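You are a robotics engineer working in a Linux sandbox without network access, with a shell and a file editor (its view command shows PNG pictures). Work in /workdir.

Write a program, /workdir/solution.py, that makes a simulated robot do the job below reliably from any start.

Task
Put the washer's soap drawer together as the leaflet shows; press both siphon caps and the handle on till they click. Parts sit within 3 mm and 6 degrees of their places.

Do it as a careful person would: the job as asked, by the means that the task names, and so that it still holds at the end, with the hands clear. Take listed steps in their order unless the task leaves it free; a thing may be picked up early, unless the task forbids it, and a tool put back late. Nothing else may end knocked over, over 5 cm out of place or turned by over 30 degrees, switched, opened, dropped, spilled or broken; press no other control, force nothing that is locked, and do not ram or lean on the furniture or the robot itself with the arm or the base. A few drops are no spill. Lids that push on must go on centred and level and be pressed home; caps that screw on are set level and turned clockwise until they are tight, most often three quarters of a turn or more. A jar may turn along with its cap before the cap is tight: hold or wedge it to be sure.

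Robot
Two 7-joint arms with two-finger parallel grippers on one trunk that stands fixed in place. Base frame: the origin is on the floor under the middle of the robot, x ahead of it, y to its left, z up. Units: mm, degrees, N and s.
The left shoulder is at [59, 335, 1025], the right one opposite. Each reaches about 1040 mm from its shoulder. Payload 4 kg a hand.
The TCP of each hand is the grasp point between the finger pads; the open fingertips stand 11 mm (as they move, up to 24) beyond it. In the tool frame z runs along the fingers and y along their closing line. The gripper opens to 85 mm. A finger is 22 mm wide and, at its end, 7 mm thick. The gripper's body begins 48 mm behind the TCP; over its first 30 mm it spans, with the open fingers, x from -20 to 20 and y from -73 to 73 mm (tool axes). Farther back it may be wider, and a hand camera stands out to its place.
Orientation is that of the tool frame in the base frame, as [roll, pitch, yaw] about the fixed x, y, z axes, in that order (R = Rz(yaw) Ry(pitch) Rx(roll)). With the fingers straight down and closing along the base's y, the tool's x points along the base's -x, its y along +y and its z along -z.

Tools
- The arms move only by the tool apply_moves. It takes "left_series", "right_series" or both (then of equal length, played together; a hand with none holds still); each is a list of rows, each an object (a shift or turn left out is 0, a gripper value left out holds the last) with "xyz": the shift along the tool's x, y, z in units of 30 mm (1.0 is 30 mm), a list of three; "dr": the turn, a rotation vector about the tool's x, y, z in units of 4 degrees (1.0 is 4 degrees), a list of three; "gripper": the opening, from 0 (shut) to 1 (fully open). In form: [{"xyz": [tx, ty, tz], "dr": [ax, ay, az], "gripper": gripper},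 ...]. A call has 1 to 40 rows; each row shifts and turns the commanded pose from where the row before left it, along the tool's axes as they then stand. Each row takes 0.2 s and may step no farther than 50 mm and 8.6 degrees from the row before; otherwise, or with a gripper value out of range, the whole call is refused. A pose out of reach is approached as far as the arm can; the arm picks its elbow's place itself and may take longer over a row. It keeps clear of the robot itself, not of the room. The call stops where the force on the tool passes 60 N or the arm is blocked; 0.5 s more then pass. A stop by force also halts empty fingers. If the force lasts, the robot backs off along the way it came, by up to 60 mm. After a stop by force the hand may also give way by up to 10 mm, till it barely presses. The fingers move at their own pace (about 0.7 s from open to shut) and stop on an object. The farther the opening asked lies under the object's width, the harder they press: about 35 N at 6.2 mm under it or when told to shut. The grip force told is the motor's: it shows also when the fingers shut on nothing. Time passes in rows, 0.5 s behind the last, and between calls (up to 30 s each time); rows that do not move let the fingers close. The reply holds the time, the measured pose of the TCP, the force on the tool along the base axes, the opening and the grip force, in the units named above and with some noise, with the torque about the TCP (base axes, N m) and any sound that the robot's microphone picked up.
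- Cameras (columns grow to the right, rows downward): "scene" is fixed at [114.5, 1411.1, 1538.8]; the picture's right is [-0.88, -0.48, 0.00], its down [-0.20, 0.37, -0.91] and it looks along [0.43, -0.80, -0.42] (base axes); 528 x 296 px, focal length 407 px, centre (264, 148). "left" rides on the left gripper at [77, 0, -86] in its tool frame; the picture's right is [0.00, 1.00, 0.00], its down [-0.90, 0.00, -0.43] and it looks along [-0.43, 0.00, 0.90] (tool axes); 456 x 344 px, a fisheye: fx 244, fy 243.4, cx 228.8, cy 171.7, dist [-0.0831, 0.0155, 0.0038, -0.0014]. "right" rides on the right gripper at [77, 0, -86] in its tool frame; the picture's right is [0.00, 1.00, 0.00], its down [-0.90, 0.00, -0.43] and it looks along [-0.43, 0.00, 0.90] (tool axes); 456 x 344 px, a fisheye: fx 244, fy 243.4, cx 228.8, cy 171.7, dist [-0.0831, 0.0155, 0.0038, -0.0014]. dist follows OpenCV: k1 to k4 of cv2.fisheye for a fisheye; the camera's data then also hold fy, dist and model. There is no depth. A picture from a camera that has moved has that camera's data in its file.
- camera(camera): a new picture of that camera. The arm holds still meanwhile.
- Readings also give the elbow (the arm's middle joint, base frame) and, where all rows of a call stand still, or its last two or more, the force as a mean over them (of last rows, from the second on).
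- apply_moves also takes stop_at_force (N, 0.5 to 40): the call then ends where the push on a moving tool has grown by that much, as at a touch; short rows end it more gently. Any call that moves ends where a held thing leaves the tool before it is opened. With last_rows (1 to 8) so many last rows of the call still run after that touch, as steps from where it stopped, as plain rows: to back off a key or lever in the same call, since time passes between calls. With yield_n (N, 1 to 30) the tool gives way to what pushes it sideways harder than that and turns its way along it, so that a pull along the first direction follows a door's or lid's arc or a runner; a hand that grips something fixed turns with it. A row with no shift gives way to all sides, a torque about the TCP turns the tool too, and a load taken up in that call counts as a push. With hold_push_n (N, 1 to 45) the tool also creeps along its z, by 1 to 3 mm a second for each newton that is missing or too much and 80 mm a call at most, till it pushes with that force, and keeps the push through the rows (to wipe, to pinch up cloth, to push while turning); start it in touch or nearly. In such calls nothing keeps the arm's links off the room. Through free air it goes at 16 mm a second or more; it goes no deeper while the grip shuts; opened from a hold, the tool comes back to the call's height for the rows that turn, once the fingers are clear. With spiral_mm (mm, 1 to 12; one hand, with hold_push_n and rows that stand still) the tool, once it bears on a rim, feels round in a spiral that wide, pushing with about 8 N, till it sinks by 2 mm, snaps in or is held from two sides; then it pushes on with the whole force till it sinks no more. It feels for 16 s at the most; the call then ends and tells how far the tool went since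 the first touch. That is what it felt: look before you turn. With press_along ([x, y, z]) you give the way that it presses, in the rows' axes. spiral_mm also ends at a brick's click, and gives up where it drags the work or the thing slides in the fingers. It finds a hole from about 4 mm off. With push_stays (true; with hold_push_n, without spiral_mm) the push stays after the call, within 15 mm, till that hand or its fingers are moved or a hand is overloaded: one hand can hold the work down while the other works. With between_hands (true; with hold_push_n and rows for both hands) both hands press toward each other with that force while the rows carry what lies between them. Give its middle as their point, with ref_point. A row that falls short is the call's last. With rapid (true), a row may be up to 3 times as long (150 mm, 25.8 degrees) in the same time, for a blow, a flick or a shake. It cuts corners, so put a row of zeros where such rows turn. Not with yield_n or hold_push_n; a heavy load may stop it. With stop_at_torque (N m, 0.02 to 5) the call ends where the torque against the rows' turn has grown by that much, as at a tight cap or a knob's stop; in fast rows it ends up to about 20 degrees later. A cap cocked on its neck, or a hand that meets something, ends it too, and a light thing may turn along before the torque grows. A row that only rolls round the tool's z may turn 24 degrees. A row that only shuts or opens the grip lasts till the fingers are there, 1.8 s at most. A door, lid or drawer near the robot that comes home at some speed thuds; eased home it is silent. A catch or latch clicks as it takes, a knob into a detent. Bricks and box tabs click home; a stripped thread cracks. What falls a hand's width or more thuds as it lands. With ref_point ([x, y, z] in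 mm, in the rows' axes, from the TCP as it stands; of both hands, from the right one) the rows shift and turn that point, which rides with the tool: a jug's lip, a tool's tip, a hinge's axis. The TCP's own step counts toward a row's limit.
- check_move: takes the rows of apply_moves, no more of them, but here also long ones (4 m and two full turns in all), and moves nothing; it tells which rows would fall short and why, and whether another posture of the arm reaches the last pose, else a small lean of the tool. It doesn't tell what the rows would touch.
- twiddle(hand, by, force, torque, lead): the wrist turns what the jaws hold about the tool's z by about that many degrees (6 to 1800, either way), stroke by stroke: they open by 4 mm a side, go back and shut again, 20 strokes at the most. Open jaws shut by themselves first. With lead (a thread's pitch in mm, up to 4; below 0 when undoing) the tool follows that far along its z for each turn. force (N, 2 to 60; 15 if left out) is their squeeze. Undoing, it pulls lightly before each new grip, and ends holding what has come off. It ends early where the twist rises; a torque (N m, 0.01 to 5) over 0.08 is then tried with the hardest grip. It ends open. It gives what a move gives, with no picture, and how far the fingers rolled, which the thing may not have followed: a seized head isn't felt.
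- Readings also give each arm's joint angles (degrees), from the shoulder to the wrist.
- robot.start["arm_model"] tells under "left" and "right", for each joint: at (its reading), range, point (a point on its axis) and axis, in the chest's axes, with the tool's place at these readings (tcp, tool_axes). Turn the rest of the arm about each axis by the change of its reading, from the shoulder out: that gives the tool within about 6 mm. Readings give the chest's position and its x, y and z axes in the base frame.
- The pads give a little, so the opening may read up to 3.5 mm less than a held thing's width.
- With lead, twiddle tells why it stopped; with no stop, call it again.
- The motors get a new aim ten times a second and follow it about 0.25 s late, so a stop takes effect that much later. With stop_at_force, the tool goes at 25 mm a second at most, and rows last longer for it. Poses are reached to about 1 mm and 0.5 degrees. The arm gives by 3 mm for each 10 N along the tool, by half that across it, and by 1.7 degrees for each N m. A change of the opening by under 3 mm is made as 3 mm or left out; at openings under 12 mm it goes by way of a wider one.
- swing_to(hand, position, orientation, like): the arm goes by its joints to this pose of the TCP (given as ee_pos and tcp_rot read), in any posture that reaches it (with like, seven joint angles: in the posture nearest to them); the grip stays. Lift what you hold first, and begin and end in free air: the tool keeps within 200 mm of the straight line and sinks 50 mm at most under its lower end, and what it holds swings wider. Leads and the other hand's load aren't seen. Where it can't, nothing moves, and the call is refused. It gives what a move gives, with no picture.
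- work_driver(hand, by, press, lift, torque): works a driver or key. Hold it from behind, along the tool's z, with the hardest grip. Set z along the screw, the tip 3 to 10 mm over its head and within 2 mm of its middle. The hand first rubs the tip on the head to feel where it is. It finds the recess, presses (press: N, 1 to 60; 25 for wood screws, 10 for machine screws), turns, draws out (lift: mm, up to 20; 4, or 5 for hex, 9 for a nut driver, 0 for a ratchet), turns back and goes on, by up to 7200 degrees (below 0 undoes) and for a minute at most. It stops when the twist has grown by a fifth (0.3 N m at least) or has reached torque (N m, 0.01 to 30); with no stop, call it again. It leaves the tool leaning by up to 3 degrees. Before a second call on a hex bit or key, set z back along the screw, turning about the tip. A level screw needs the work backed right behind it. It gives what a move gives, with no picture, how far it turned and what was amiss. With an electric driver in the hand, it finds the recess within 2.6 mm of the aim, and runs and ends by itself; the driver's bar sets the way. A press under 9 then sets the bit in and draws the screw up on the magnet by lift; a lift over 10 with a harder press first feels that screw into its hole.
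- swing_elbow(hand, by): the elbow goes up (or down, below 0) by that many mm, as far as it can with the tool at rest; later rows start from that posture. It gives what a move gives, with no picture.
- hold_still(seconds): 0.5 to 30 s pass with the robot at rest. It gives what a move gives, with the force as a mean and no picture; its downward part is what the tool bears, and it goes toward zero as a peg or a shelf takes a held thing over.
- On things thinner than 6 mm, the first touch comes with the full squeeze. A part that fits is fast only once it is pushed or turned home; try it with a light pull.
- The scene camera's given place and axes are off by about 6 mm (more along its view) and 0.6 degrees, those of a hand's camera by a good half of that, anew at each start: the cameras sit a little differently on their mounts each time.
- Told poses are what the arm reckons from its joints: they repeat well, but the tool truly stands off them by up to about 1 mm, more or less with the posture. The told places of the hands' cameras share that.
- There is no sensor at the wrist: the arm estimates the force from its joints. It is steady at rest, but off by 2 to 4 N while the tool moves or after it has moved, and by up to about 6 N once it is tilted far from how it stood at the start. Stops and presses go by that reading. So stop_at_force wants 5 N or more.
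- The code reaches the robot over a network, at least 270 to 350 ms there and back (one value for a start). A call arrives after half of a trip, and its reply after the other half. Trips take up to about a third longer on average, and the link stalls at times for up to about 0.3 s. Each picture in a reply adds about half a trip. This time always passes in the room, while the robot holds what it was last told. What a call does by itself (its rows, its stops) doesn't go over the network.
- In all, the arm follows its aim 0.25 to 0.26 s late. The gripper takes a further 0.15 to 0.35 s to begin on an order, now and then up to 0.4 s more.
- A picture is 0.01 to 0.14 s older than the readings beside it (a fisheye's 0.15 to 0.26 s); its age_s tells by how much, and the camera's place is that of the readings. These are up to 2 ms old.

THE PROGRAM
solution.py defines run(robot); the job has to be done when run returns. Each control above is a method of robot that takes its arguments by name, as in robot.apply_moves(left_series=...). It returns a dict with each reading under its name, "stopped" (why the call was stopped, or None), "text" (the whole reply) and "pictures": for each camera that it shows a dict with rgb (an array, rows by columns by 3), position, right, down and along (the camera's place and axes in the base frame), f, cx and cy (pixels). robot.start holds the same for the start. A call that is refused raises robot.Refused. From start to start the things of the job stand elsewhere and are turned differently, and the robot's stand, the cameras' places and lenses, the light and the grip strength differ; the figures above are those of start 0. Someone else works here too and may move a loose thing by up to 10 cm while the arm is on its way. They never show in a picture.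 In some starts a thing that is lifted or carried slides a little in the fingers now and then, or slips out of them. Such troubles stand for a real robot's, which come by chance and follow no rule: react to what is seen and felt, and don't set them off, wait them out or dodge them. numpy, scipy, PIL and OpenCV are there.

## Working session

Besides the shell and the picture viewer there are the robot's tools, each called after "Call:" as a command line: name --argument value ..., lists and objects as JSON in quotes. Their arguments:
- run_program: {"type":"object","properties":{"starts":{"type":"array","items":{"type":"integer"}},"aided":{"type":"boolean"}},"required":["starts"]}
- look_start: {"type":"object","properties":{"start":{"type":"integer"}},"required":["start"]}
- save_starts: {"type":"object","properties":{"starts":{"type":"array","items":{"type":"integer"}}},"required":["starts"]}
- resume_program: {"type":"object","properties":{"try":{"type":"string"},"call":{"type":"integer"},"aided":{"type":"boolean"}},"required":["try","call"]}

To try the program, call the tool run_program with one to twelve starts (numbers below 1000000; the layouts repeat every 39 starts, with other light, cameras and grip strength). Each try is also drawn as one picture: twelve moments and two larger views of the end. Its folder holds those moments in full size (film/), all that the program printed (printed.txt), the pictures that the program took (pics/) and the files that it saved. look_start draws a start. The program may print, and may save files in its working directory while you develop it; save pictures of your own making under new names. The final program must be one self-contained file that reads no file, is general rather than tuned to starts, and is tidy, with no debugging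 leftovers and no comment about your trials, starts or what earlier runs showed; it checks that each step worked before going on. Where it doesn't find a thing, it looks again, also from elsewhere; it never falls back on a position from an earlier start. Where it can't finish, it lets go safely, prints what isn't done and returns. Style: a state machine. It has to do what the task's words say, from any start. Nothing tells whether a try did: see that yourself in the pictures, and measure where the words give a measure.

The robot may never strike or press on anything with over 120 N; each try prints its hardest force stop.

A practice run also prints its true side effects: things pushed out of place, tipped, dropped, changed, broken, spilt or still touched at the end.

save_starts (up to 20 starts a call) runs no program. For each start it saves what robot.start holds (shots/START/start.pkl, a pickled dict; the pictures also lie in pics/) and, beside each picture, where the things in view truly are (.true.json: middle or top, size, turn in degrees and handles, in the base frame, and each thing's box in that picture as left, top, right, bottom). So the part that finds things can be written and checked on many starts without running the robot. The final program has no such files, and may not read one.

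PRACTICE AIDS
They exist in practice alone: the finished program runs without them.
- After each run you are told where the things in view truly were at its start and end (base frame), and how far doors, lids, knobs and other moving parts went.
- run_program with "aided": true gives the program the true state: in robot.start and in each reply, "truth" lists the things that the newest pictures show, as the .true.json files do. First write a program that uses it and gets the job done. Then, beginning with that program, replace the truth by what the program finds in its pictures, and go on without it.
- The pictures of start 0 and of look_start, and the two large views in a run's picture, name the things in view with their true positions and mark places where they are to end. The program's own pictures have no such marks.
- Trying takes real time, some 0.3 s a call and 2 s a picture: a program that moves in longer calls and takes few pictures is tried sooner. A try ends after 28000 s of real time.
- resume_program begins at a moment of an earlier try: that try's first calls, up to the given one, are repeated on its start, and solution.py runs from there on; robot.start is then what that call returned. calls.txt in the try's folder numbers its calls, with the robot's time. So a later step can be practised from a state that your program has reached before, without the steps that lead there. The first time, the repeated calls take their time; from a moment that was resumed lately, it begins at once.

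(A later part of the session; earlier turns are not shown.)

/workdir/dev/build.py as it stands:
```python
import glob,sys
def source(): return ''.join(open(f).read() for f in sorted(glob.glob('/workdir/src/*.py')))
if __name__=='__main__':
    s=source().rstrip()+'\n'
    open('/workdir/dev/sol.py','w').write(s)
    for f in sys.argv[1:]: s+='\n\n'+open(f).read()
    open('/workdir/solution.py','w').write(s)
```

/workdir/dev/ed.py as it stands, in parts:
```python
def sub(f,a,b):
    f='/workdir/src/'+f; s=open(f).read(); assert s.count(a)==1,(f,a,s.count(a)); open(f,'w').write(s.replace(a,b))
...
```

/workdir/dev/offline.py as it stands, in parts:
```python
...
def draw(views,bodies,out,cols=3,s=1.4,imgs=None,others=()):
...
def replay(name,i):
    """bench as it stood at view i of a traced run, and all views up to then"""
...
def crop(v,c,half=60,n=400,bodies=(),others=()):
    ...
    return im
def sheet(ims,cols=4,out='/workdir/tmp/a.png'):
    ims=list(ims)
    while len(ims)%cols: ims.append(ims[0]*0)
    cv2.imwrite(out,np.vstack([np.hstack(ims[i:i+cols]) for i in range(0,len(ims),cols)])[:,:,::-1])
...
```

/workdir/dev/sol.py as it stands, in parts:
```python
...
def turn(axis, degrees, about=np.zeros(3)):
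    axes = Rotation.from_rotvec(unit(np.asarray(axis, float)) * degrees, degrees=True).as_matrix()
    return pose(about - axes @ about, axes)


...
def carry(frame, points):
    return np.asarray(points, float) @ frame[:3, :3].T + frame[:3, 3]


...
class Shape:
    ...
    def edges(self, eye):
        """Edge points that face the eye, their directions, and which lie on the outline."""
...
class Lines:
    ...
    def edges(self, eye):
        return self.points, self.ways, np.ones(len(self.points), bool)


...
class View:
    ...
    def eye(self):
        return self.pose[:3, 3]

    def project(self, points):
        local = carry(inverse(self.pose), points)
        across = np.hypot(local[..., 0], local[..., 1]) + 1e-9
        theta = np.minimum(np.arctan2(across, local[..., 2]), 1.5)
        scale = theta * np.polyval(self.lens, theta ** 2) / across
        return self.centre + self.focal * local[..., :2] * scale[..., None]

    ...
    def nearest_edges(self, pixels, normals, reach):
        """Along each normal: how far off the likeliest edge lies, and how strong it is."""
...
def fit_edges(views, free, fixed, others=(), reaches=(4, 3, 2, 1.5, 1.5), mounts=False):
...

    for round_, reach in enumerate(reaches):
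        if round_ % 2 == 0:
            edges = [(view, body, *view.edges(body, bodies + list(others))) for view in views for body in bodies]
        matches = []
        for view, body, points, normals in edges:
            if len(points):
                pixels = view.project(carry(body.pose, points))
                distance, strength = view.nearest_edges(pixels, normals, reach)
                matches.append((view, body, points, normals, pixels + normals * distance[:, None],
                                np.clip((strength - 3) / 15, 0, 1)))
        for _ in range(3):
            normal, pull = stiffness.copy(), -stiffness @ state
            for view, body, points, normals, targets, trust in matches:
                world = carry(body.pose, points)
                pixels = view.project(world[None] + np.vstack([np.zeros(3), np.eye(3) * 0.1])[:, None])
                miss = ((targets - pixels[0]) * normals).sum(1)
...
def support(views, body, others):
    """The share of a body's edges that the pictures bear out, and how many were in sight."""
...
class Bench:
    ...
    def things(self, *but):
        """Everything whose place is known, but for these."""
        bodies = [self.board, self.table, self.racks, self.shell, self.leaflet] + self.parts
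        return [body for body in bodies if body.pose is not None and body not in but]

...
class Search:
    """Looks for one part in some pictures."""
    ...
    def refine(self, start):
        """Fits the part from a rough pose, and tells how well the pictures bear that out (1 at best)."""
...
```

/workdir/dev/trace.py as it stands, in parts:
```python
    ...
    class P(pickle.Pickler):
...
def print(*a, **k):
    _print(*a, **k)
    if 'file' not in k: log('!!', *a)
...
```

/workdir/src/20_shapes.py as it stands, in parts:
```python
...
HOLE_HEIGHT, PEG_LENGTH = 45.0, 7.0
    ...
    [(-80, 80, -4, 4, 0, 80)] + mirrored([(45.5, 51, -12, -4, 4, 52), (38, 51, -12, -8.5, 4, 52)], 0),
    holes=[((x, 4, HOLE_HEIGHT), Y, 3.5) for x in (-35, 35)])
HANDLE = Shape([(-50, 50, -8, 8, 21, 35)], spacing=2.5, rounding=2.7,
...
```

View /workdir/runs/044_start81/film.png

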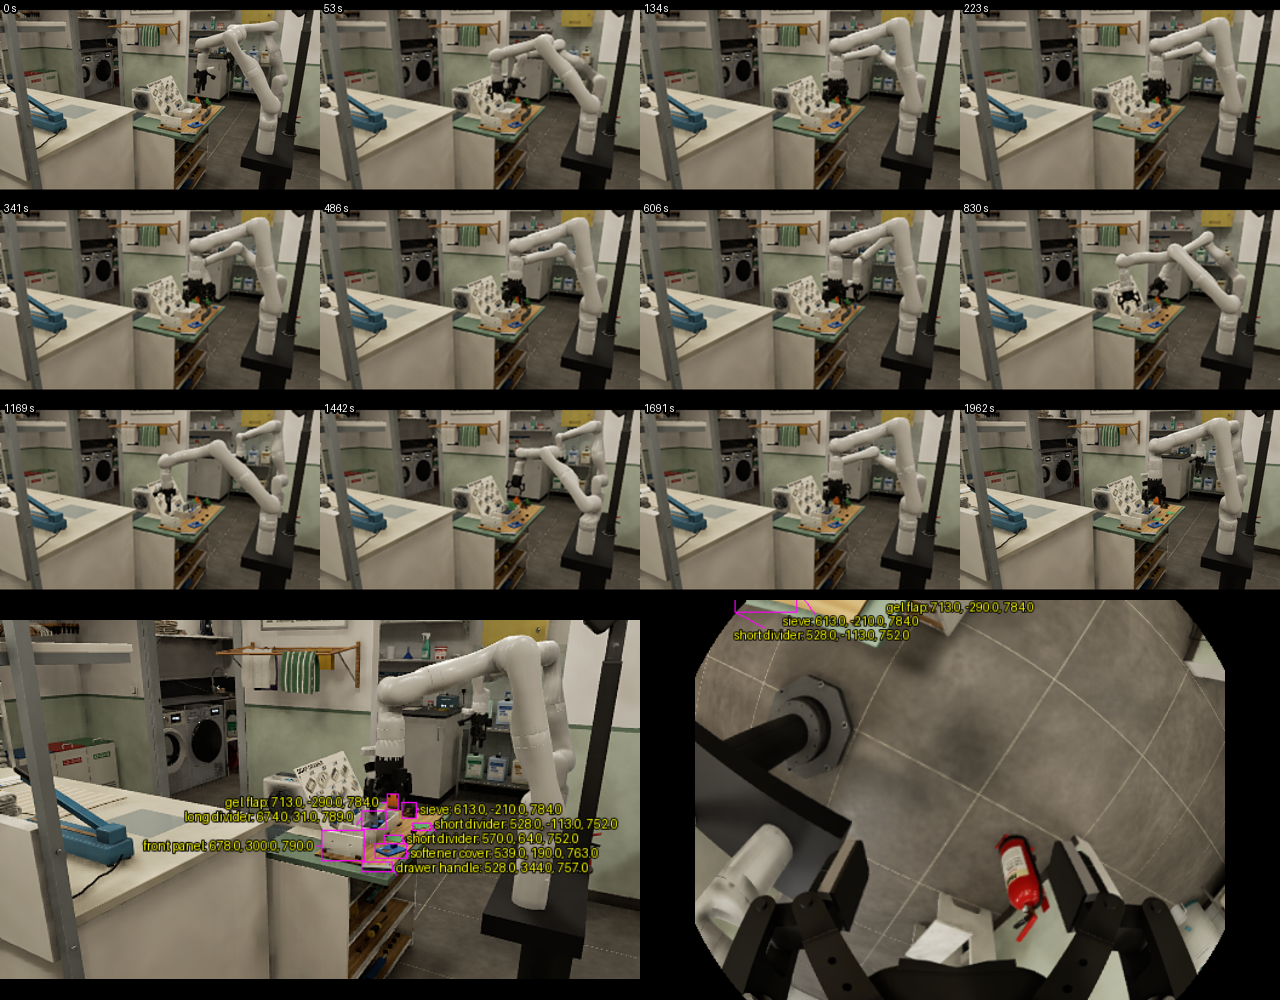

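```bash
cd /workdir/runs; grep -n "^ *[0-9]* " 044_start81/calls.txt | sed -n 285,300p | cut -c1-200; ls 044_start81/pics | sed -n 48,58p
```

```text
285:285 720.8 s apply_moves
286:286 722.7 s apply_moves
287:287 725.0 s apply_moves
288:288 725.5 s check_move
289:289 728.2 s apply_moves
290:290 730.1 s apply_moves
291:291 731.9 s apply_moves
292:292 733.4 s apply_moves
293:293 735.8 s apply_moves
294:294 737.4 s check_move
295:295 741.8 s apply_moves
296:296 742.2 s camera
297:297 743.7 s check_move
298:298 747.0 s apply_moves
299:299 747.3 s camera
300:300 748.3 s check_move
099_right.png
103_right.json
103_right.png
108_right.json
108_right.png
125_right.json
125_right.png
128_right.json
128_right.png
133_right.json
133_right.png
```

```bash
cd /workdir/dev; export OMP_NUM_THREADS=1 OPENBLAS_NUM_THREADS=1; cat > e.py <<'E'
from offline import *
b,V=replay('044_start81',62)
draw([V[i] for i in (48,49,50,51,52,55)],[b.shell],'/workdir/tmp/a.png',3,1.0)
E
python3 e.py; sed -n 190,200p ../runs/044_start81/log.txt | cut -c1-250
```

```text
## DROP long divider 11 13 [55.5, -19.4, 125.4]
!! aim: the long divider was let fall
== recover [long divider] t=732 cpu=192 views=49 call=291
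== choose_part [long divider] t=736 cpu=192 views=49 call=293
== find [long divider] t=736 cpu=192 views=49 call=293
  spot long divider False [55.5, -19.4, 45.0]  [0.09] [5.1, 2.4, -28.8] [49]
== look_round [long divider] t=742 cpu=193 views=50 call=296
  spot long divider False None  [0.07, 0.0, 0.0, 0.24, 0.23, 0.04]  [49, 50, 51, 52]
== choose_part [long divider] t=775 cpu=202 views=53 call=311
== search [long divider] t=775 cpu=202 views=53 call=311
== take_stock [long divider] t=861 cpu=218 views=63 call=344
```

View /workdir/tmp/a.png

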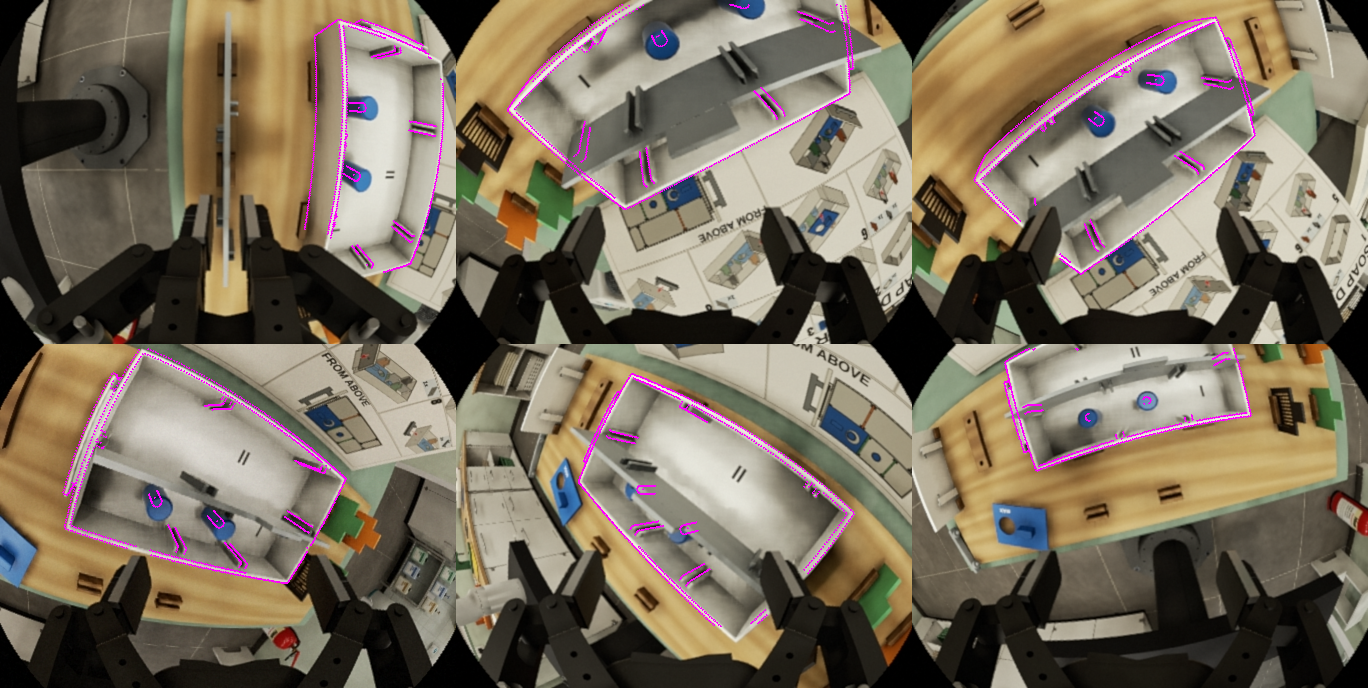

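```bash
cd /workdir/runs; for s in 64 67 82 84; do echo "#### $s"; grep -n "did not get hold" -B7 044_start$s/log.txt | grep -v "^[0-9]*-== \(size_up\|take\|reach\)" | grep "plan\|spot\|hold\|call . 3\|choose_grip" | sed 's/\.0\([],]\)/\1/g; s/ cpu=[0-9]*//' | cut -c1-150 | head -24; done
```

```text
#### 64
361-== choose_grip [short divider] t=1531 views=107 call=541
362-  plan right pass w 48 tilts [23, 56] slack [32, 34] room [1.1, 8] to [-104, -170, 70]
367-   call r 3  F [1, -1, 3] open 0.0 24.8  
368:!! take: the fingers did not get hold of the short divider
391-== choose_grip [short divider] t=1724 views=120 call=607
392-  plan right pass w 25 tilts [12, 62] slack [17, 23] room [0.7, 8] to [-105, -167, 69]
397-   call r 3  F [-2, 1, -0] open 0.0 28.1  
398:!! take: the fingers did not get hold of the short divider
404-== choose_grip [short divider] t=1766 views=123 call=624
405-  plan right pass w 25 tilts [10, 62] slack [23, 23] room [0.9, 8] to [-105, -167, 69]
410-   call r 3  F [-0, -0, 2] open 0.0 28.6  stopped in row 2 (right hand): the force on the tool passed its limit at 60 N (the readings are from aft
411:!! take: the fingers did not get hold of the short divider
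431-   call r 3  F [0, 1, 0] open 30.4 0.2  stops so far: 1, the hardest at 60 N
432-   call r 3  F [-1, 2, 0] open 30.4 0.0  stops so far: 1, the hardest at 60 N
434-   call r 3  F [-0, 1, 0] open 0.0 24.9  stops so far: 1, the hardest at 60 N
435:!! take: the fingers did not get hold of the short divider
742-   call l 34  F [-1, 1, -2] open 67.9 0.0  stops so far: 1, the hardest at 60 N
745-   call l 3  F [1, 0, 0] open 67.9 0.2  stops so far: 1, the hardest at 60 N
746-   call l 3  F [0, 1, -0] open 67.9 0.2  stops so far: 1, the hardest at 60 N
748-   call l 3  F [2, -0, -0] open 24.9 1.9  stopped in row 3 (left hand): the held thing left the tool; the commanded pose is now the measured one
749:!! take: the fingers did not get hold of the gel flap
#### 67
275-== choose_grip [short divider] t=1211 views=103 call=462
276-  plan right final w 4 tilts [23, 10] slack [34, 39] room [3.1, 8] to [21, -71, 4]
281-   call r 3  F [-1, 1, 2] open 9.9 30.6  
282:!! take: the fingers did not get hold of the short divider
288-== choose_grip [short divider] t=1282 views=106 call=481
289-  plan right final w 4 tilts [22, 10] slack [33, 23] room [2.7, 8] to [21, -71, 4]
294-   call r 3  F [0, 1, 1] open 9.3 31.0  
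295:!! take: the fingers did not get hold of the short divider
301-== choose_grip [short divider] t=1321 views=109 call=498
302-  plan right final w 4 tilts [21, 10] slack [32, 23] room [3.3, 8] to [21, -71, 4]
307-   call r 3  F [-1, 0, 1] open 8.7 30.8  
308:!! take: the fingers did not get hold of the short divider
314-== choose_grip [short divider] t=1360 views=112 call=515
315-  plan right final w 4 tilts [19, 0] slack [23, 36] room [2.8, 8] to [21, -71, 4]
320-   call r 3  F [-1, 1, 2] open 8.7 30.3  
321:!! take: the fingers did not get hold of the short divider
327-== choose_grip [short divider] t=1408 views=115 call=534
328-  plan right final w 4 tilts [27, 20] slack [24, 22] room [4, 8] to [21, -71, 4]
333-   call r 3  F [-2, -0, 2] open 8.4 31.4  
334:!! take: the fingers did not get hold of the short divider
#### 82
339-== choose_grip [short divider] t=1401 views=95 call=535
340-  plan right pass w 48 tilts [30, 47] slack [28, 24] room [3.4, 8] to [-107, -173, 74]
345-   call r 3  F [1, -1, 4] open 0.0 14.4  
346:!! take: the fingers did not get hold of the short divider
361-== choose_grip [short divider] t=1515 views=103 call=574
362-  plan right pass w 48 tilts [20, 56] slack [30, 34] room [1.4, 8] to [-104, -170, 70]
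367-   call r 3  F [0, 0, 3] open 0.0 19.8  
368:!! take: the fingers did not get hold of the short divider
376-== choose_grip [short divider] t=1588 views=109 call=605
377-  plan right pass w 48 tilts [15, 56] slack [28, 29] room [1.4, 8] to [-104, -170, 70]
382-   call r 3  F [0, 1, 2] open 0.0 18.1  
383:!! take: the fingers did not get hold of the short divider
#### 84
233-== choose_grip [short divider] t=922 views=68 call=357
234-  plan right pass w 62.6 tilts [2, 38] slack [36, 20] room [8, 8] to [-108, 273, 79]
239-   call r 3  F [0, 10, 11] open 0.0 33.4  
240:!! take: the fingers did not get hold of the short divider
```

```bash
cd /workdir/runs; c(){ sed -n "$2p" 044_start$1/log.txt | grep -v "^== \(size_up\|take\|reach\|choose_part\|recover\|find\)" | sed 's/\.0\([],]\)/\1/g; s/ cpu=[0-9]*//; s/{.stop_at_force.: \([0-9]*\)}/s\1/' | cut -c1-170; echo; }; c 64 352,400; c 67 268,284; c 82 328,368; c 84 226,262
```

```text
  spot short divider False [6, -124, 86.8]  [0] [-50.9, 34.7, 58.8] [101]
== look_round [short divider] t=1480 views=102 call=526
  spot short divider True [56.7, -157.5, 30.4] [-0.88, -0.48, 0] [0.12, 0.06, 0.86, 0.85, 0.85, 0.51, 0.5, 0.56] [-0.2, 1.3, 2.4] [101, 102, 103, 104]
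  spot short divider True [57.1, -157.6, 29.4] [-0.88, -0.48, -0] [0.79] [0.2, 1.1, 1.4] [105, 106]
== choose_grip [short divider] t=1531 views=107 call=541
  plan right pass w 48 tilts [23, 56] slack [32, 34] room [1.1, 8] to [-104, -170, 70]
  reach [0.78] [0.3, 0.5, 0.3, 0, -0, 0] [0.5, 0.9, 1.9]
   call r 7 s10 F [0, 1, 2] open 53.1 0.0  
   call r 3  F [1, -1, 3] open 0.0 24.8  
!! take: the fingers did not get hold of the short divider
  spot short divider False [57.5, -157.8, 29.9]  [0.32] [12.5, 4.9, 3.9] [108, 109]
== look_round [short divider] t=1569 views=110 call=559
  spot short divider True [45.2, -161.3, 26.8] [-0.8, -0.6, 0] [0.17, 0.1, 0.85, 0.85, 0.85, 0.85, 0.85, 0.26] [0.3, 1.4, 0.8] [108, 109, 110, 111]
== choose_grip [short divider] t=1597 views=113 call=569
  plan right shift w 0 tilts [15, 15] slack [32, 16] room [3.5, 4.4] to [-103, -170, 27]
== shove [short divider] t=1597 views=113 call=569
   call r 3  F [-0, 0, 0] open 0.0 28.1  
   call r 7 s10 F [-1, 1, 1] open 0.0 28.6  
   call r 32 s12 F [2, 0, -0] open 0.0 28.5  
  spot short divider False [-71.1, -161.3, 27]  [0] [-111, 11.5, 19] [113, 114]
== look_round [short divider] t=1666 views=115 call=586
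  spot short divider True [41.2, -171.5, 10] [0.17, 0.98, 0.02] [0, 0, 0.86, 0.86, 0.86, 0.22, 0.32, 0.26] [1.3, 1.2, 2] [113, 114, 115, 116]
  spot short divider True [40.1, -172.1, 10.9] [0.16, 0.98, -0.12] [0.72] [0.1, 0.6, 2.9] [118, 119]
== choose_grip [short divider] t=1724 views=120 call=607
  plan right pass w 25 tilts [12, 62] slack [17, 23] room [0.7, 8] to [-105, -167, 69]
  reach [0.75] [0, -0.1, 0.2, -0.2, 0, -0.1] [0.3, 0.6, 2.9]
   call r 7 s10 F [-0, 0, 1] open 29.9 0.1  
   call r 3  F [-2, 1, -0] open 0.0 28.1  
!! take: the fingers did not get hold of the short divider

  spot short divider False [1.8, -180, 36.1]  [0] [3.6, 42.1, 3.5] [99]
== look_round [short divider] t=1185 views=100 call=452
  spot short divider True [-1.8, -222.3, 32.9] [-0, -0.36, -0.93] [0, 0.03, 0.64, 0.64, 0.64, 0.85, 0.86, 0.4] [0, -0.2, 0.3] [99, 100, 101, 102]
== choose_grip [short divider] t=1211 views=103 call=462
  plan right final w 4 tilts [23, 10] slack [34, 39] room [3.1, 8] to [21, -71, 4]
  reach [0.87] [0.1, -0.2, 0, 0, -0.1, 0.1] [-0, -0, 0.2]
   call r 7 s10 F [-1, -1, 2] open 13.9 0.1  
   call r 3  F [-1, 1, 2] open 9.9 30.6  
!! take: the fingers did not get hold of the short divider

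!! aim: the short divider was let fall
  spot short divider False [6.8, -152.5, 36.7]  [0] [-56.1, 1.1, 6.3] [89]
== look_round [short divider] t=1334 views=90 call=516
  spot short divider True [61.5, -153.8, 29.9] [0.93, 0.37, 0.01] [0.08, 0.08, 0.77, 0.77, 0.77, 0.85, 0.85, 0.85] [-1.3, -0.3, -0.5] [89, 90, 91, 92]
  spot short divider True [61.8, -153.6, 30.1] [0.92, 0.38, 0] [0.88] [-1.1, -0.1, -0.3] [93, 94]
== choose_grip [short divider] t=1401 views=95 call=535
  plan right pass w 48 tilts [30, 47] slack [28, 24] room [3.4, 8] to [-107, -173, 74]
  reach [0.89] [0, -0.1, -0.2, -0, 0.1, -0] [-1.2, -0.2, -0.4]
   call r 7 s10 F [0, 1, 2] open 58.5 0.0  
   call r 3  F [1, -1, 4] open 0.0 14.4  
!! take: the fingers did not get hold of the short divider
  spot short divider False [61.6, -153.7, 30]  [0.24] [9.8, 5.8, 1.6] [96, 97]
== look_round [short divider] t=1439 views=98 call=554
  spot short divider True [51.1, -159.6, 28.6] [-0.84, -0.54, 0] [0.13, 0.18, 0.84, 0.84, 0.84, 0.84, 0.84, 0.84] [-0.8, -0, 0.2] [96, 97, 98, 99]
== choose_grip [short divider] t=1475 views=101 call=568
!! choose_grip: there is no way to take the short divider
  spot short divider True [51.8, -160, 31.1] [-0.85, -0.53, -0.01] [0.66] [-0.1, -0.5, 2.7] [101, 102]
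== choose_grip [short divider] t=1515 views=103 call=574
  plan right pass w 48 tilts [20, 56] slack [30, 34] room [1.4, 8] to [-104, -170, 70]
  reach [0.86] [-1.5, -1.8, -0.6, -0.3, -0.6, -0.6] [-0.8, -0.2, 0.3]
   call r 7 s10 F [1, 1, 1] open 52.8 0.1  
   call r 3  F [0, 0, 3] open 0.0 19.8  
!! take: the fingers did not get hold of the short divider

  spot short divider False [76.9, -182.3, 34.6]  [0] [-49.2, -8, 32.4] [62]
== look_round [short divider] t=872 views=63 call=341
  spot short divider True [126.9, -175.2, 3.1] [-0.02, -1, 0.01] [0, 0, 0.88, 0.89, 0.89, 0.88, 0.89, 0.3] [0.9, -0.8, 0.8] [62, 63, 64, 65]
  spot short divider True [125.9, -174.6, 2.6] [0.04, -1, 0] [0.8] [-0.1, -0.2, 0.3] [66, 67]
== choose_grip [short divider] t=922 views=68 call=357
  plan right pass w 62.6 tilts [2, 38] slack [36, 20] room [8, 8] to [-108, 273, 79]
  reach [0.76] [-0.3, 0.5, -0.3, -0.8, 0.3, -0.1] [-0.1, -0.6, 1.2]
   call r 7 s10 F [2, -0, 1] open 73.3 0.0  
   call r 3  F [0, 10, 11] open 0.0 33.4  
!! take: the fingers did not get hold of the short divider
  spot short divider False [125.9, -175, 3.5]  [0.3] [-5.1, 5.4, 1.2] [69, 70]
== look_round [short divider] t=962 views=71 call=375
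  spot short divider True [131.3, -179.9, 2.9] [0.03, -1, -0] [0.17, 0.21, 0.66, 0.66, 0.66, 0.66, 0.66, 0.65] [0.2, 0.5, 0.7] [69, 70, 71, 72]
== choose_grip [short divider] t=985 views=74 call=384
  plan right pass w 62.6 tilts [8, 40] slack [25, 22] room [7.6, 8] to [-96, 271, 130]
  reach [0.64] [-0.1, 0.3, -0.1, 0, 0, 0] [0.3, 0.4, 0.9]
   call r 7 s10 F [0, 0, 0] open 73.3 0.0  
   call r 3  F [-1, 1, 1] open 62.8 43.8  
   call r 7 s15 F [0, 1, -2] open 62.8 43.3  
== pass_on [short divider] t=1025 views=75 call=392
  gauge short divider 0.84 moved [0.3, -2.8, 0.4, 2.8, -1.5, 0.7] to place [-114.2, 276.2, 124.4, 3.4, -88.6, -150.8] shell [-0.2, -2.2, 0.4, 0, 0, 0.2] [0.1, 0.6, -0.3] 
   call l 8 s10 F [0, 1, 2] open 14.0 0.1  
   call l 3  F [-0, 1, 2] open 3.9 39.8  
== aim [short divider] t=1064 views=77 call=408
  gauge short divider 0.89 moved [4.2, 1.8, -1.2, -0.3, -2, -0.1] to place [6.3, 1.4, 69.5, -0.2, -9.8, 0.5] shell [0, 0.1, 0.1, 0, -0, 0] [0.1, 0.1, 0.7] [77, 78]
== fit [short divider] t=1089 views=79 call=417
```

```bash
cd /workdir/runs; for s in 63 64 66 67 78 79 80 82 83 84; do grep -n "no way to take" -B4 044_start$s/log.txt | grep "spot\|choose_grip" | sed 's/\.0\([],]\)/\1/g; s/ cpu=[0-9]*//' | awk -v s=$s '{print s": "$0}' | grep -v "no way" | cut -c1-140 | awk 'NR%8==1||NR%8==2'; done; cat ../dev/t_why.py ../dev/t_drop.py; sed -n 1,200p ../dev/drop.py | head -80
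```

```text
63: 326-  spot sieve True [83.6, -78.2, 26.5] [-0.52, 0.79, 0.33] [0.7] [-0.4, -0.3, 0.5] [91, 92]
63: 328-== choose_grip [sieve] t=1395 views=93 call=490
63: 356-  spot sieve True [83.5, -78.3, 26.8] [0.52, -0.79, 0.33] [0.67] [-0.5, -0.5, 0.7] [102, 103]
63: 358-== choose_grip [sieve] t=1574 views=104 call=524
64: 301-  spot short divider True [87.8, -90.3, 28.3] [0, 0.74, -0.68] [0.73] [-1.1, 1.5, 1.4] [89, 90]
64: 303-== choose_grip [short divider] t=1352 views=91 call=481
64: 329-  spot short divider True [88.6, -91, 27.9] [0.01, 0.75, -0.66] [0.74] [-0.3, 0.7, 1] [97, 98]
64: 331-== choose_grip [short divider] t=1431 views=99 call=505
64: 791-  spot gel flap True [90.4, -24.2, 18.2] [0, 0.93, -0.38] [0.72] [0.5, 0.5, 0.2] [226, 227]
64: 793-== choose_grip [gel flap] t=3187 views=228 call=1081
66: 373-  spot gel flap True [87.8, -60.9, 7.4] [-0, -1, 0] [0.71] [-0.2, 0.1, 1.6] [100, 101]
66: 375-== choose_grip [gel flap] t=1457 views=102 call=565
66: 401-  spot gel flap True [89.8, -61.2, 7.5] [0, -1, -0.02] [0.83] [1.8, -0.2, 1.7] [108, 109]
66: 403-== choose_grip [gel flap] t=1628 views=110 call=592
66: 494-  spot front panel True [62.9, 159.6, 11.8] [0.1, -0.99, -0.09] [0.71] [0.1, 0.4, -8] [135, 136]
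66: 496-== choose_grip [front panel] t=1989 views=137 call=722
67: 571-  spot front panel True [77.4, 156.7, 8.2] [-0.01, -0.99, 0.12] [0.79] [-0.6, 1.7, -5.4] [189, 190]
67: 573-== choose_grip [front panel] t=2495 views=191 call=950
67: 599-  spot front panel True [77.9, 156.7, 8.1] [0, -0.99, 0.12] [0.91] [-0.2, 1.7, -5.5] [197, 198]
67: 601-== choose_grip [front panel] t=2596 views=199 call=974
78: 268-  spot short divider True [22.4, -96.6, 6.4] [0.01, -1, -0] [0.05, 0, 0.73, 0.73, 0.19, 0.15, 0.29, 0.09] [-0.8, 0.3, 0.1] [74, 75, 
78: 270-== choose_grip [short divider] t=1186 views=79 call=437
78: 304-  spot short divider True [22.7, -97.1, 6.4] [-0, 1, -0.02] [0.04, 0.03, 0.52, 0.28, 0.18, 0.17, 0.2, 0.16] [-0.5, -0.2, 0.1] [94, 9
78: 306-== choose_grip [short divider] t=1496 views=99 call=505
79: 381-  spot short divider True [23.1, -86.6, 25] [0, 0.82, -0.57] [0.02, 0, 0.77, 0.28, 0.24, 0.22, 0.16, 0.33] [-0.2, -0.2, 0.8] [98, 99
79: 383-== choose_grip [short divider] t=1452 views=102 call=582
79: 409-  spot short divider True [22.3, -86.2, 25.5] [0.01, 0.8, -0.61] [0.68] [-1, 0.1, 1.2] [108, 109]
79: 411-== choose_grip [short divider] t=1582 views=110 call=607
80: 296-  spot short divider True [43.3, -173.6, 10.9] [-0.11, -0.99, -0.02] [0.83] [-0.3, 0.2, 2.4] [84, 85]
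80: 298-== choose_grip [short divider] t=1238 views=86 call=468
80: 444-  spot gel flap True [93.5, -64, 30.5] [0, -0.66, -0.75] [0.86] [0, -0.3, -0.1] [124, 125]
80: 446-== choose_grip [gel flap] t=1796 views=126 call=677
82: 352-  spot short divider True [51.1, -159.6, 28.6] [-0.84, -0.54, 0] [0.13, 0.18, 0.84, 0.84, 0.84, 0.84, 0.84, 0.84] [-0.8, -0, 0.2] [9
82: 354-== choose_grip [short divider] t=1475 views=101 call=568
84: 355-  spot gel flap True [88, 60.2, 19.5] [0.04, 0.91, -0.4] [0.4, 0.21, 0.8, 0.67, 0.66, 0.4, 0.33, 0.33] [-0.5, 0.5, 1.3] [104, 105, 1
84: 357-== choose_grip [gel flap] t=1501 views=109 call=570
84: 383-  spot gel flap True [88.4, 59.7, 21.2] [0, 0.89, -0.45] [0.71] [-0.1, 0, 2.9] [115, 116]
84: 385-== choose_grip [gel flap] t=1609 views=117 call=594
from t_drop import *
seed=sys.argv[1]
for i in map(int,sys.argv[2:]):
    b,p,k=case(seed,i); b.unrest=3; P=Planner(b,p); G=p.loose_grips()
    print('case',i,p.name,'board',b.board.pose[:2,3],'mid',carry(inverse(b.board.pose),p.middle).round(),'axes',p.pose[:3,:3].T.round(2).tolist())
    E=np.min([ease(a,p.pose@np.array([g.hold for g in G])) for a in b.arms],0)
    rows=[]
    for g,e in zip(G,E):
        t=p.pose@g.hold
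        if t[2,2]>-0.3: continue
        pts=carry(t,open_hand(g,2.5).hull); bodies=b.obstacles(p); c=[clearance(pts,[q],8) for q in bodies]; q=bodies[int(np.argmin(c))]
        rows.append((round(float(min(c)),1),round(float(P.room_here(g)[0]),1),g.width,g.hold[:3,3].round().tolist(),int(angle(t[:3,2],-Z)),round(float(e)),) if np.isfinite(e) else None)
        if rows[-1]: rows[-1]+=(getattr(q,'name',[n for n,v in vars(b).items() if v is q]),)
    rows=[r for r in rows if r]
    for r in sorted(rows,key=lambda r:-r[0])[:7]: print('  ',r)
"""plans for parts that were dropped along their way: t_drop.py SEEDS PART/OF [indices]"""
from t_syn import *
def chain(b,p,n=5):
    out=[]
    for _ in range(n):
        t0=time.time()
        for b.unrest,tag in ((0,''),(3,'DARING ')):
            pl=Planner(b,p).best() or Planner(b,p).shove()
            if pl: break
        if pl is None: out.append(f'NO PLAN'); break
        t=p.pose@pl.grip.hold; u=pl.place@pl.grip.hold
        out.append(f"{tag}{pl.arm.name[0]} w{pl.grip.width:.0f} t{angle(t[:3,2],-Z):.0f}/{angle(u[:3,2],-Z):.0f} r{finger_room(b,p,p.pose,pl.grip,pl.gap):.1f} {time.time()-t0:.0f}s"+(" pass" if pl.onward else ''))
        p.pose=pl.place
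        if pl.final or p.topples() or pl.onward: break
    else: out.append('NO PLAN (endless)')
    return ' > '.join(out)
def case(seed,i):
    s,k,share,Q=pickle.load(open(f'/workdir/tmp/drops{seed}.pkl','rb'))[i]
    b=bench_for(s); p=b.parts[k]
    for q in b.parts[:k]: q.pose=q.place; q.fitted=True
    p.pose=Q
    return b,p,k
if __name__=='__main__':
    a,m=map(int,sys.argv[2].split('/')); only=[int(x) for x in sys.argv[3:]]
    for seed in sys.argv[1].split(','):
        D=pickle.load(open(f'/workdir/tmp/drops{seed}.pkl','rb'))
        for j,i in enumerate(only or range(len(D))):
            if (j+(0 if only else j//4))%m!=a: continue
            b,p,k=case(seed,i)
            if p.pose is None: print(seed,i,k,'OFF'); continue
            print(seed,i,k,carry(inverse(b.board.pose),p.middle).round(),p.down.round(1),'in place' if p.in_place() else chain(b,p),flush=True)
"""a small rigid-body drop, to get lifelike resting poses for planner tests"""
from t_syn import *
def drop(b,p,P,v,mu=0.5,T=1.2):
    boxes=[]; I=inverse(b.board.pose)
    for body in b.things(p,b.leaflet):
        F=I@body.pose
        if np.abs(np.abs(F[:3,:3]).max(0)-1).max()>0.01: continue
        bx=list(body.shape.boxes)+[np.array([(x-r*.85,x+r*.85),(y-r*.85,y+r*.85),(a,c)]) for x,y,a,c,r in body.shape.rods]
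        boxes+=[np.sort(carry(F,q.T).T,axis=1) for q in bx]
    boxes=np.array(boxes); lo,hi=boxes[...,0],boxes[...,1]
    sk,nr=p.shape.skin; w=np.linalg.norm(nr,axis=1); com=(sk*w[:,None]).sum(0)/w.sum(); q=sk-com
    J=(np.eye(3)*(w*(q*q).sum(1)).sum()-(q*w[:,None]).T@q)/w.sum(); Ji=np.linalg.inv(J)
    pts=np.vstack([p.shape.creases[0],sk[::max(1,len(sk)//250)]])-com
    F=I@P; R=F[:3,:3].copy(); x=carry(F,com); v=np.array(v,float); om=np.zeros(3); dt=2.5e-4; rad=p.shape.size/2+6; calm=0
    for it in range(int(T/dt)):
        if it%10==0:
            W=x+pts@R.T; near=np.flatnonzero(((lo<W.max(0)+5)&(hi>W.min(0)-5)).all(1))
            pi,bi=np.nonzero(((W[:,None]>lo[near]-5)&(W[:,None]<hi[near]+5)).all(2)); l,h,pp=lo[near][bi],hi[near][bi],pts[pi]
            if x[2]<-60: return None
        a=np.array([0,0,-9810.]); tq=np.zeros(3)
        if len(pp):
            r=pp@R.T; W=x+r; D=np.hstack([W-l,h-W]); d=D.min(1); k=np.flatnonzero(d>0)
            if len(k):
                j=D[k].argmin(1); n=np.eye(3)[j%3]*np.where(j<3,-1,1)[:,None]; r=r[k]; u=v+r@np.array([[0,om[2],-om[1]],[-om[2],0,om[0]],[om[1],-om[0],0]]); un=(u*n).sum(1); ut=u-un[:,None]*n
                fn=np.maximum(6e5*d[k]-500*un,0)/max(len(k),1)
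                sp=np.linalg.norm(ut,axis=1)+1e-9; f=fn[:,None]*n-ut*(np.minimum(mu*fn/sp,700/len(k)))[:,None]
                a=a+f.sum(0); M=r.T@f; tq=np.array([M[1,2]-M[2,1],M[2,0]-M[0,2],M[0,1]-M[1,0]])
        v=v+a*dt; om=om*(1-1.5*dt)+R@(Ji@(R.T@tq))*dt; x=x+v*dt
        R=cv2.Rodrigues(om*dt)[0]@R
        calm=calm+1 if v@v<400 and om@om<0.3 else 0
        if calm>500: break
    return b.board.pose@pose(x,R)@pose(-com)
if __name__=='__main__':
    out=[]; n,seed=int(sys.argv[1]),int(sys.argv[2]); R=np.random.default_rng(seed)
    for i in range(n):
      for k in [int(a) for a in sys.argv[3:]]:
        s=int(R.choice([1,4,7,9,12,13,18,20,22,23,24,25])); b=bench_for(s); p=b.parts[k]
        for q in b.parts[:k]: q.pose=q.place; q.fitted=True
        share=R.uniform(0,1); end=p.place@shift(z=6)@p.entry_path()[0]; start=p.pose.copy(); start[2,3]=max(end[2,3],start[2,3])+R.uniform(0,25)
        P=start@nudge(share*offset(start,end)); P=P@nudge(np.r_[R.normal(size=3)*2,R.normal(size=3)*(4,6,4)])
        Q=drop(b,p,P,unit(end[:3,3]-start[:3,3])*R.uniform(0,150))
        out.append((s,k,share,Q))
        if Q is not None: p.pose=Q; print(k,round(share,2),carry(inverse(b.board.pose),p.middle).round(),p.down.round(1),flush=True)
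        pickle.dump(out,open(f'/workdir/tmp/drops{seed}.pkl','wb'))
```

```bash
cd /workdir/dev; export OMP_NUM_THREADS=1 OPENBLAS_NUM_THREADS=1; grep -n "spot front panel True" ../runs/044_start{66,67,80}/log.txt | grep -v "\[50\.\|\[49\." | awk -F: '{ if (c[$1]++<2) print }' | cut -c1-220; cat > e.py <<'E'
from offline import *
ims=[]
for run,last,idx in (('044_start80',145,(141,142,144,145)),('044_start67',190,(186,187,189,190)),('044_start66',136,(132,133,135,136))):
    b,V=replay(run,last); p=b.parts[8]
    ims+=[crop(V[i],p.middle,110,340,[p],b.things(p)) for i in idx]
sheet(ims,4)
E
python3 e.py
```

```text
../runs/044_start66/log.txt:468:  spot front panel True [62.7, 159.6, 12.2] [0.1, -0.99, -0.09] [0.05, 0.0, 0.46, 0.46, 0.47, 0.71, 0.71, 0.46] [-0.2, 0.5, -7.6] [122, 123, 124, 125]
../runs/044_start66/log.txt:471:  spot front panel True [62.8, 159.6, 11.9] [0.1, -0.99, -0.09] [0.67] [-0.0, 0.5, -8.0] [126, 127]
../runs/044_start67/log.txt:558:  spot front panel True [56.7, 161.8, 8.5] [0.0, -0.99, 0.16] [0.1, 0.0, 0.7, 0.7, 0.7, 0.87, 0.7, 0.87] [0.6, 0.8, -5.1] [183, 184, 185, 186]
../runs/044_start67/log.txt:561:  spot front panel True [56.0, 162.7, 8.2] [-0.0, -0.99, 0.12] [0.91] [-0.1, 1.7, -5.5] [187, 188]
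../runs/044_start80/log.txt:518:  spot front panel True [52.6, 162.4, 8.4] [-0.0, -0.98, 0.18] [0.0, 0.0, 0.71, 0.71, 0.84, 0.84, 0.84, 0.84] [0.3, 1.2, -5.1] [140, 141, 142, 143]
../runs/044_start80/log.txt:521:  spot front panel True [52.1, 162.6, 8.8] [0.0, -1.0, 0.08] [0.78] [-0.1, 1.3, -4.8] [144, 145]
```

View /workdir/tmp/a.png

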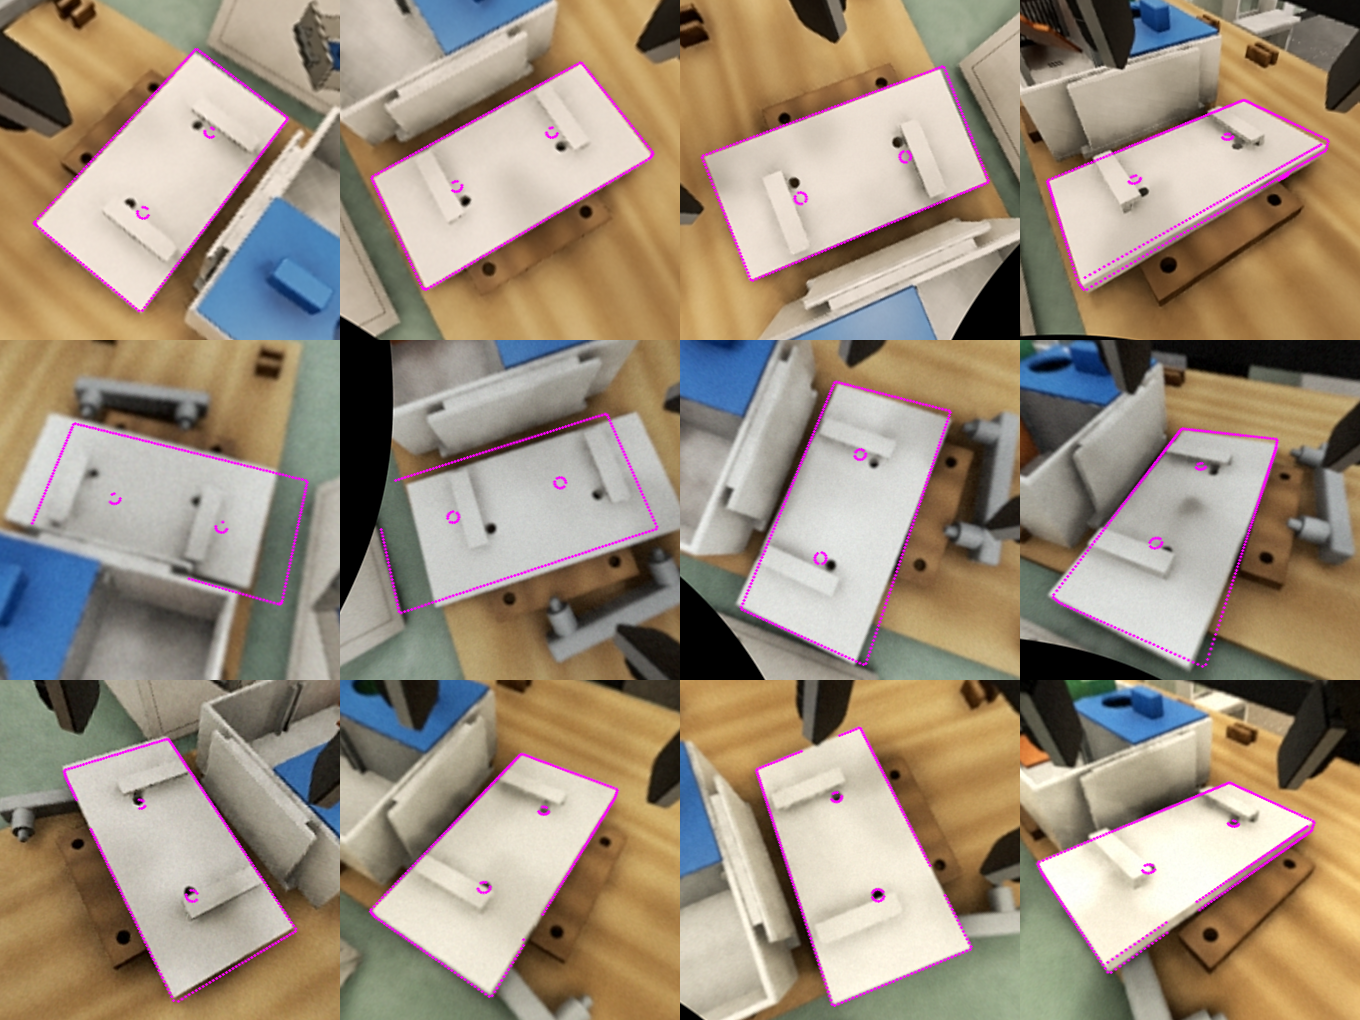

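```bash
cd /workdir/dev; export OMP_NUM_THREADS=1 OPENBLAS_NUM_THREADS=1; cat > e1.py <<'E'
import sys; sys.path.insert(0,'/workdir/dev')
from ed import *
sub('20_shapes.py','holes=[((x, 4, HOLE_HEIGHT), Y, 3.5) for x in (-35, 35)])','holes=[((x, 4 * side, HOLE_HEIGHT), side * Y, 3.5) for x in (-35, 35) for side in (-1, 1)])')
E
cat ed.py; python3 e1.py; cat > e.py <<'E'
from offline import *
for run,last,idx in (('044_start80',144,(140,141,142,143)),('044_start80',145,(144,145)),('044_start67',187,(183,184,185,186)),('044_start67',190,(189,190)),('044_start66',126,(122,123,124,125)),('044_start66',136,(135,136))):
    b,V=replay(run,last); p=b.parts[8]; W=[V[i] for i in idx]; P=p.pose; S=Search(b,p,W); out=[]
    for f in [np.eye(4)]+[turn(a,180,40*Z) for a in (X,Y,Z)]:
        m=S.refine(P@f); s,c=support(W,p,b.things(p)); out.append(f'{m:.2f} {s:.2f} {c} net {c*(2*s-1):.0f}')
    print(run,' | '.join(out))
E
python3 e.py
```

```text
def sub(f,a,b):
    f='/workdir/src/'+f; s=open(f).read(); assert s.count(a)==1,(f,a,s.count(a)); open(f,'w').write(s.replace(a,b))
def between(f,a,b,new):
    """replace from the start of a up to the start of b (b=None: to the end)"""
    f='/workdir/src/'+f; s=open(f).read(); assert s.count(a)==1,(f,a,s.count(a)); i=s.index(a); j=len(s) if b is None else s.index(b,i+1)
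    open(f,'w').write(s[:i]+new+s[j:])
044_start80 0.84 0.84 920 net 628 | 0.73 0.73 1589 net 737 | 0.71 0.95 923 net 823 | 0.62 0.62 1607 net 387
044_start80 0.78 0.78 591 net 331 | 0.69 0.69 921 net 357 | 0.73 0.97 584 net 552 | 0.62 0.62 944 net 224
044_start67 0.86 0.86 886 net 646 | 0.68 0.68 1522 net 544 | 0.70 0.93 887 net 763 | 0.61 0.61 1558 net 338
044_start67 0.79 0.79 515 net 295 | 0.66 0.66 862 net 272 | 0.67 0.90 514 net 410 | 0.56 0.56 880 net 112
044_start66 0.71 0.94 870 net 768 | 0.46 0.61 1521 net 327 | 0.68 0.91 871 net 719 | 0.52 0.69 1539 net 575
044_start66 0.71 0.95 543 net 489 | 0.49 0.65 899 net 267 | 0.69 0.92 548 net 458 | 0.53 0.71 880 net 372
```

```bash
cd /workdir/dev; export OMP_NUM_THREADS=1 OPENBLAS_NUM_THREADS=1; cat > e.py <<'E'
from offline import *
ims=[]
for run,last,idx,a in (('044_start80',145,(144,145),X),('044_start66',136,(135,136),Z)):
    b,V=replay(run,last); p=b.parts[8]; W=[V[i] for i in idx]; P=p.pose; S=Search(b,p,W)
    S.refine(P@turn(a,180,40*Z))
    for v in W:
        ims+=[crop(v,p.middle,75,600,[p],b.things(p))]
        pts,nr=v.edges(p,b.things()); d,s=v.nearest_edges(v.project(carry(p.pose,pts)),nr,2)
        for name,m in (('top',pts[:,1]<-11.5),('low',(pts[:,1]<-4.5)&(pts[:,1]>-11.5)),('rest',pts[:,1]>-4.5)):
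            print(run,name,m.sum(),'hit',np.mean((np.abs(d[m])<0.8)&(s[m]>4)).round(2),'near',np.mean(np.abs(d[m])<0.8).round(2),'strength',np.percentile(s[m],[25,50,75]).round(1))
sheet(ims,2)
E
python3 e.py
```

```text
044_start80 top 128 hit 0.04 near 0.15 strength [ 5.2 13.  16.4]
044_start80 low 54 hit 0.17 near 0.2 strength [15.4 26.5 51.7]
044_start80 rest 245 hit 1.0 near 1.0 strength [60.9 74.9 85.3]
044_start80 top 132 hit 0.46 near 0.54 strength [ 6.6 22.5 30.4]
044_start80 low 53 hit 0.23 near 0.26 strength [12.5 27.3 37.7]
044_start80 rest 309 hit 1.0 near 1.0 strength [38.  49.2 75.4]
044_start66 top 145 hit 0.26 near 0.41 strength [ 6.2 10.5 13.9]
044_start66 low 33 hit 0.24 near 0.3 strength [ 2.7  5.5 21.3]
044_start66 rest 222 hit 0.99 near 0.99 strength [50.3 57.4 65.7]
044_start66 top 141 hit 0.46 near 0.54 strength [ 7.2 17.9 33.8]
044_start66 low 53 hit 0.26 near 0.4 strength [ 7.7 15.5 32.4]
044_start66 rest 286 hit 0.98 near 0.98 strength [37.5 46.9 62.1]
```

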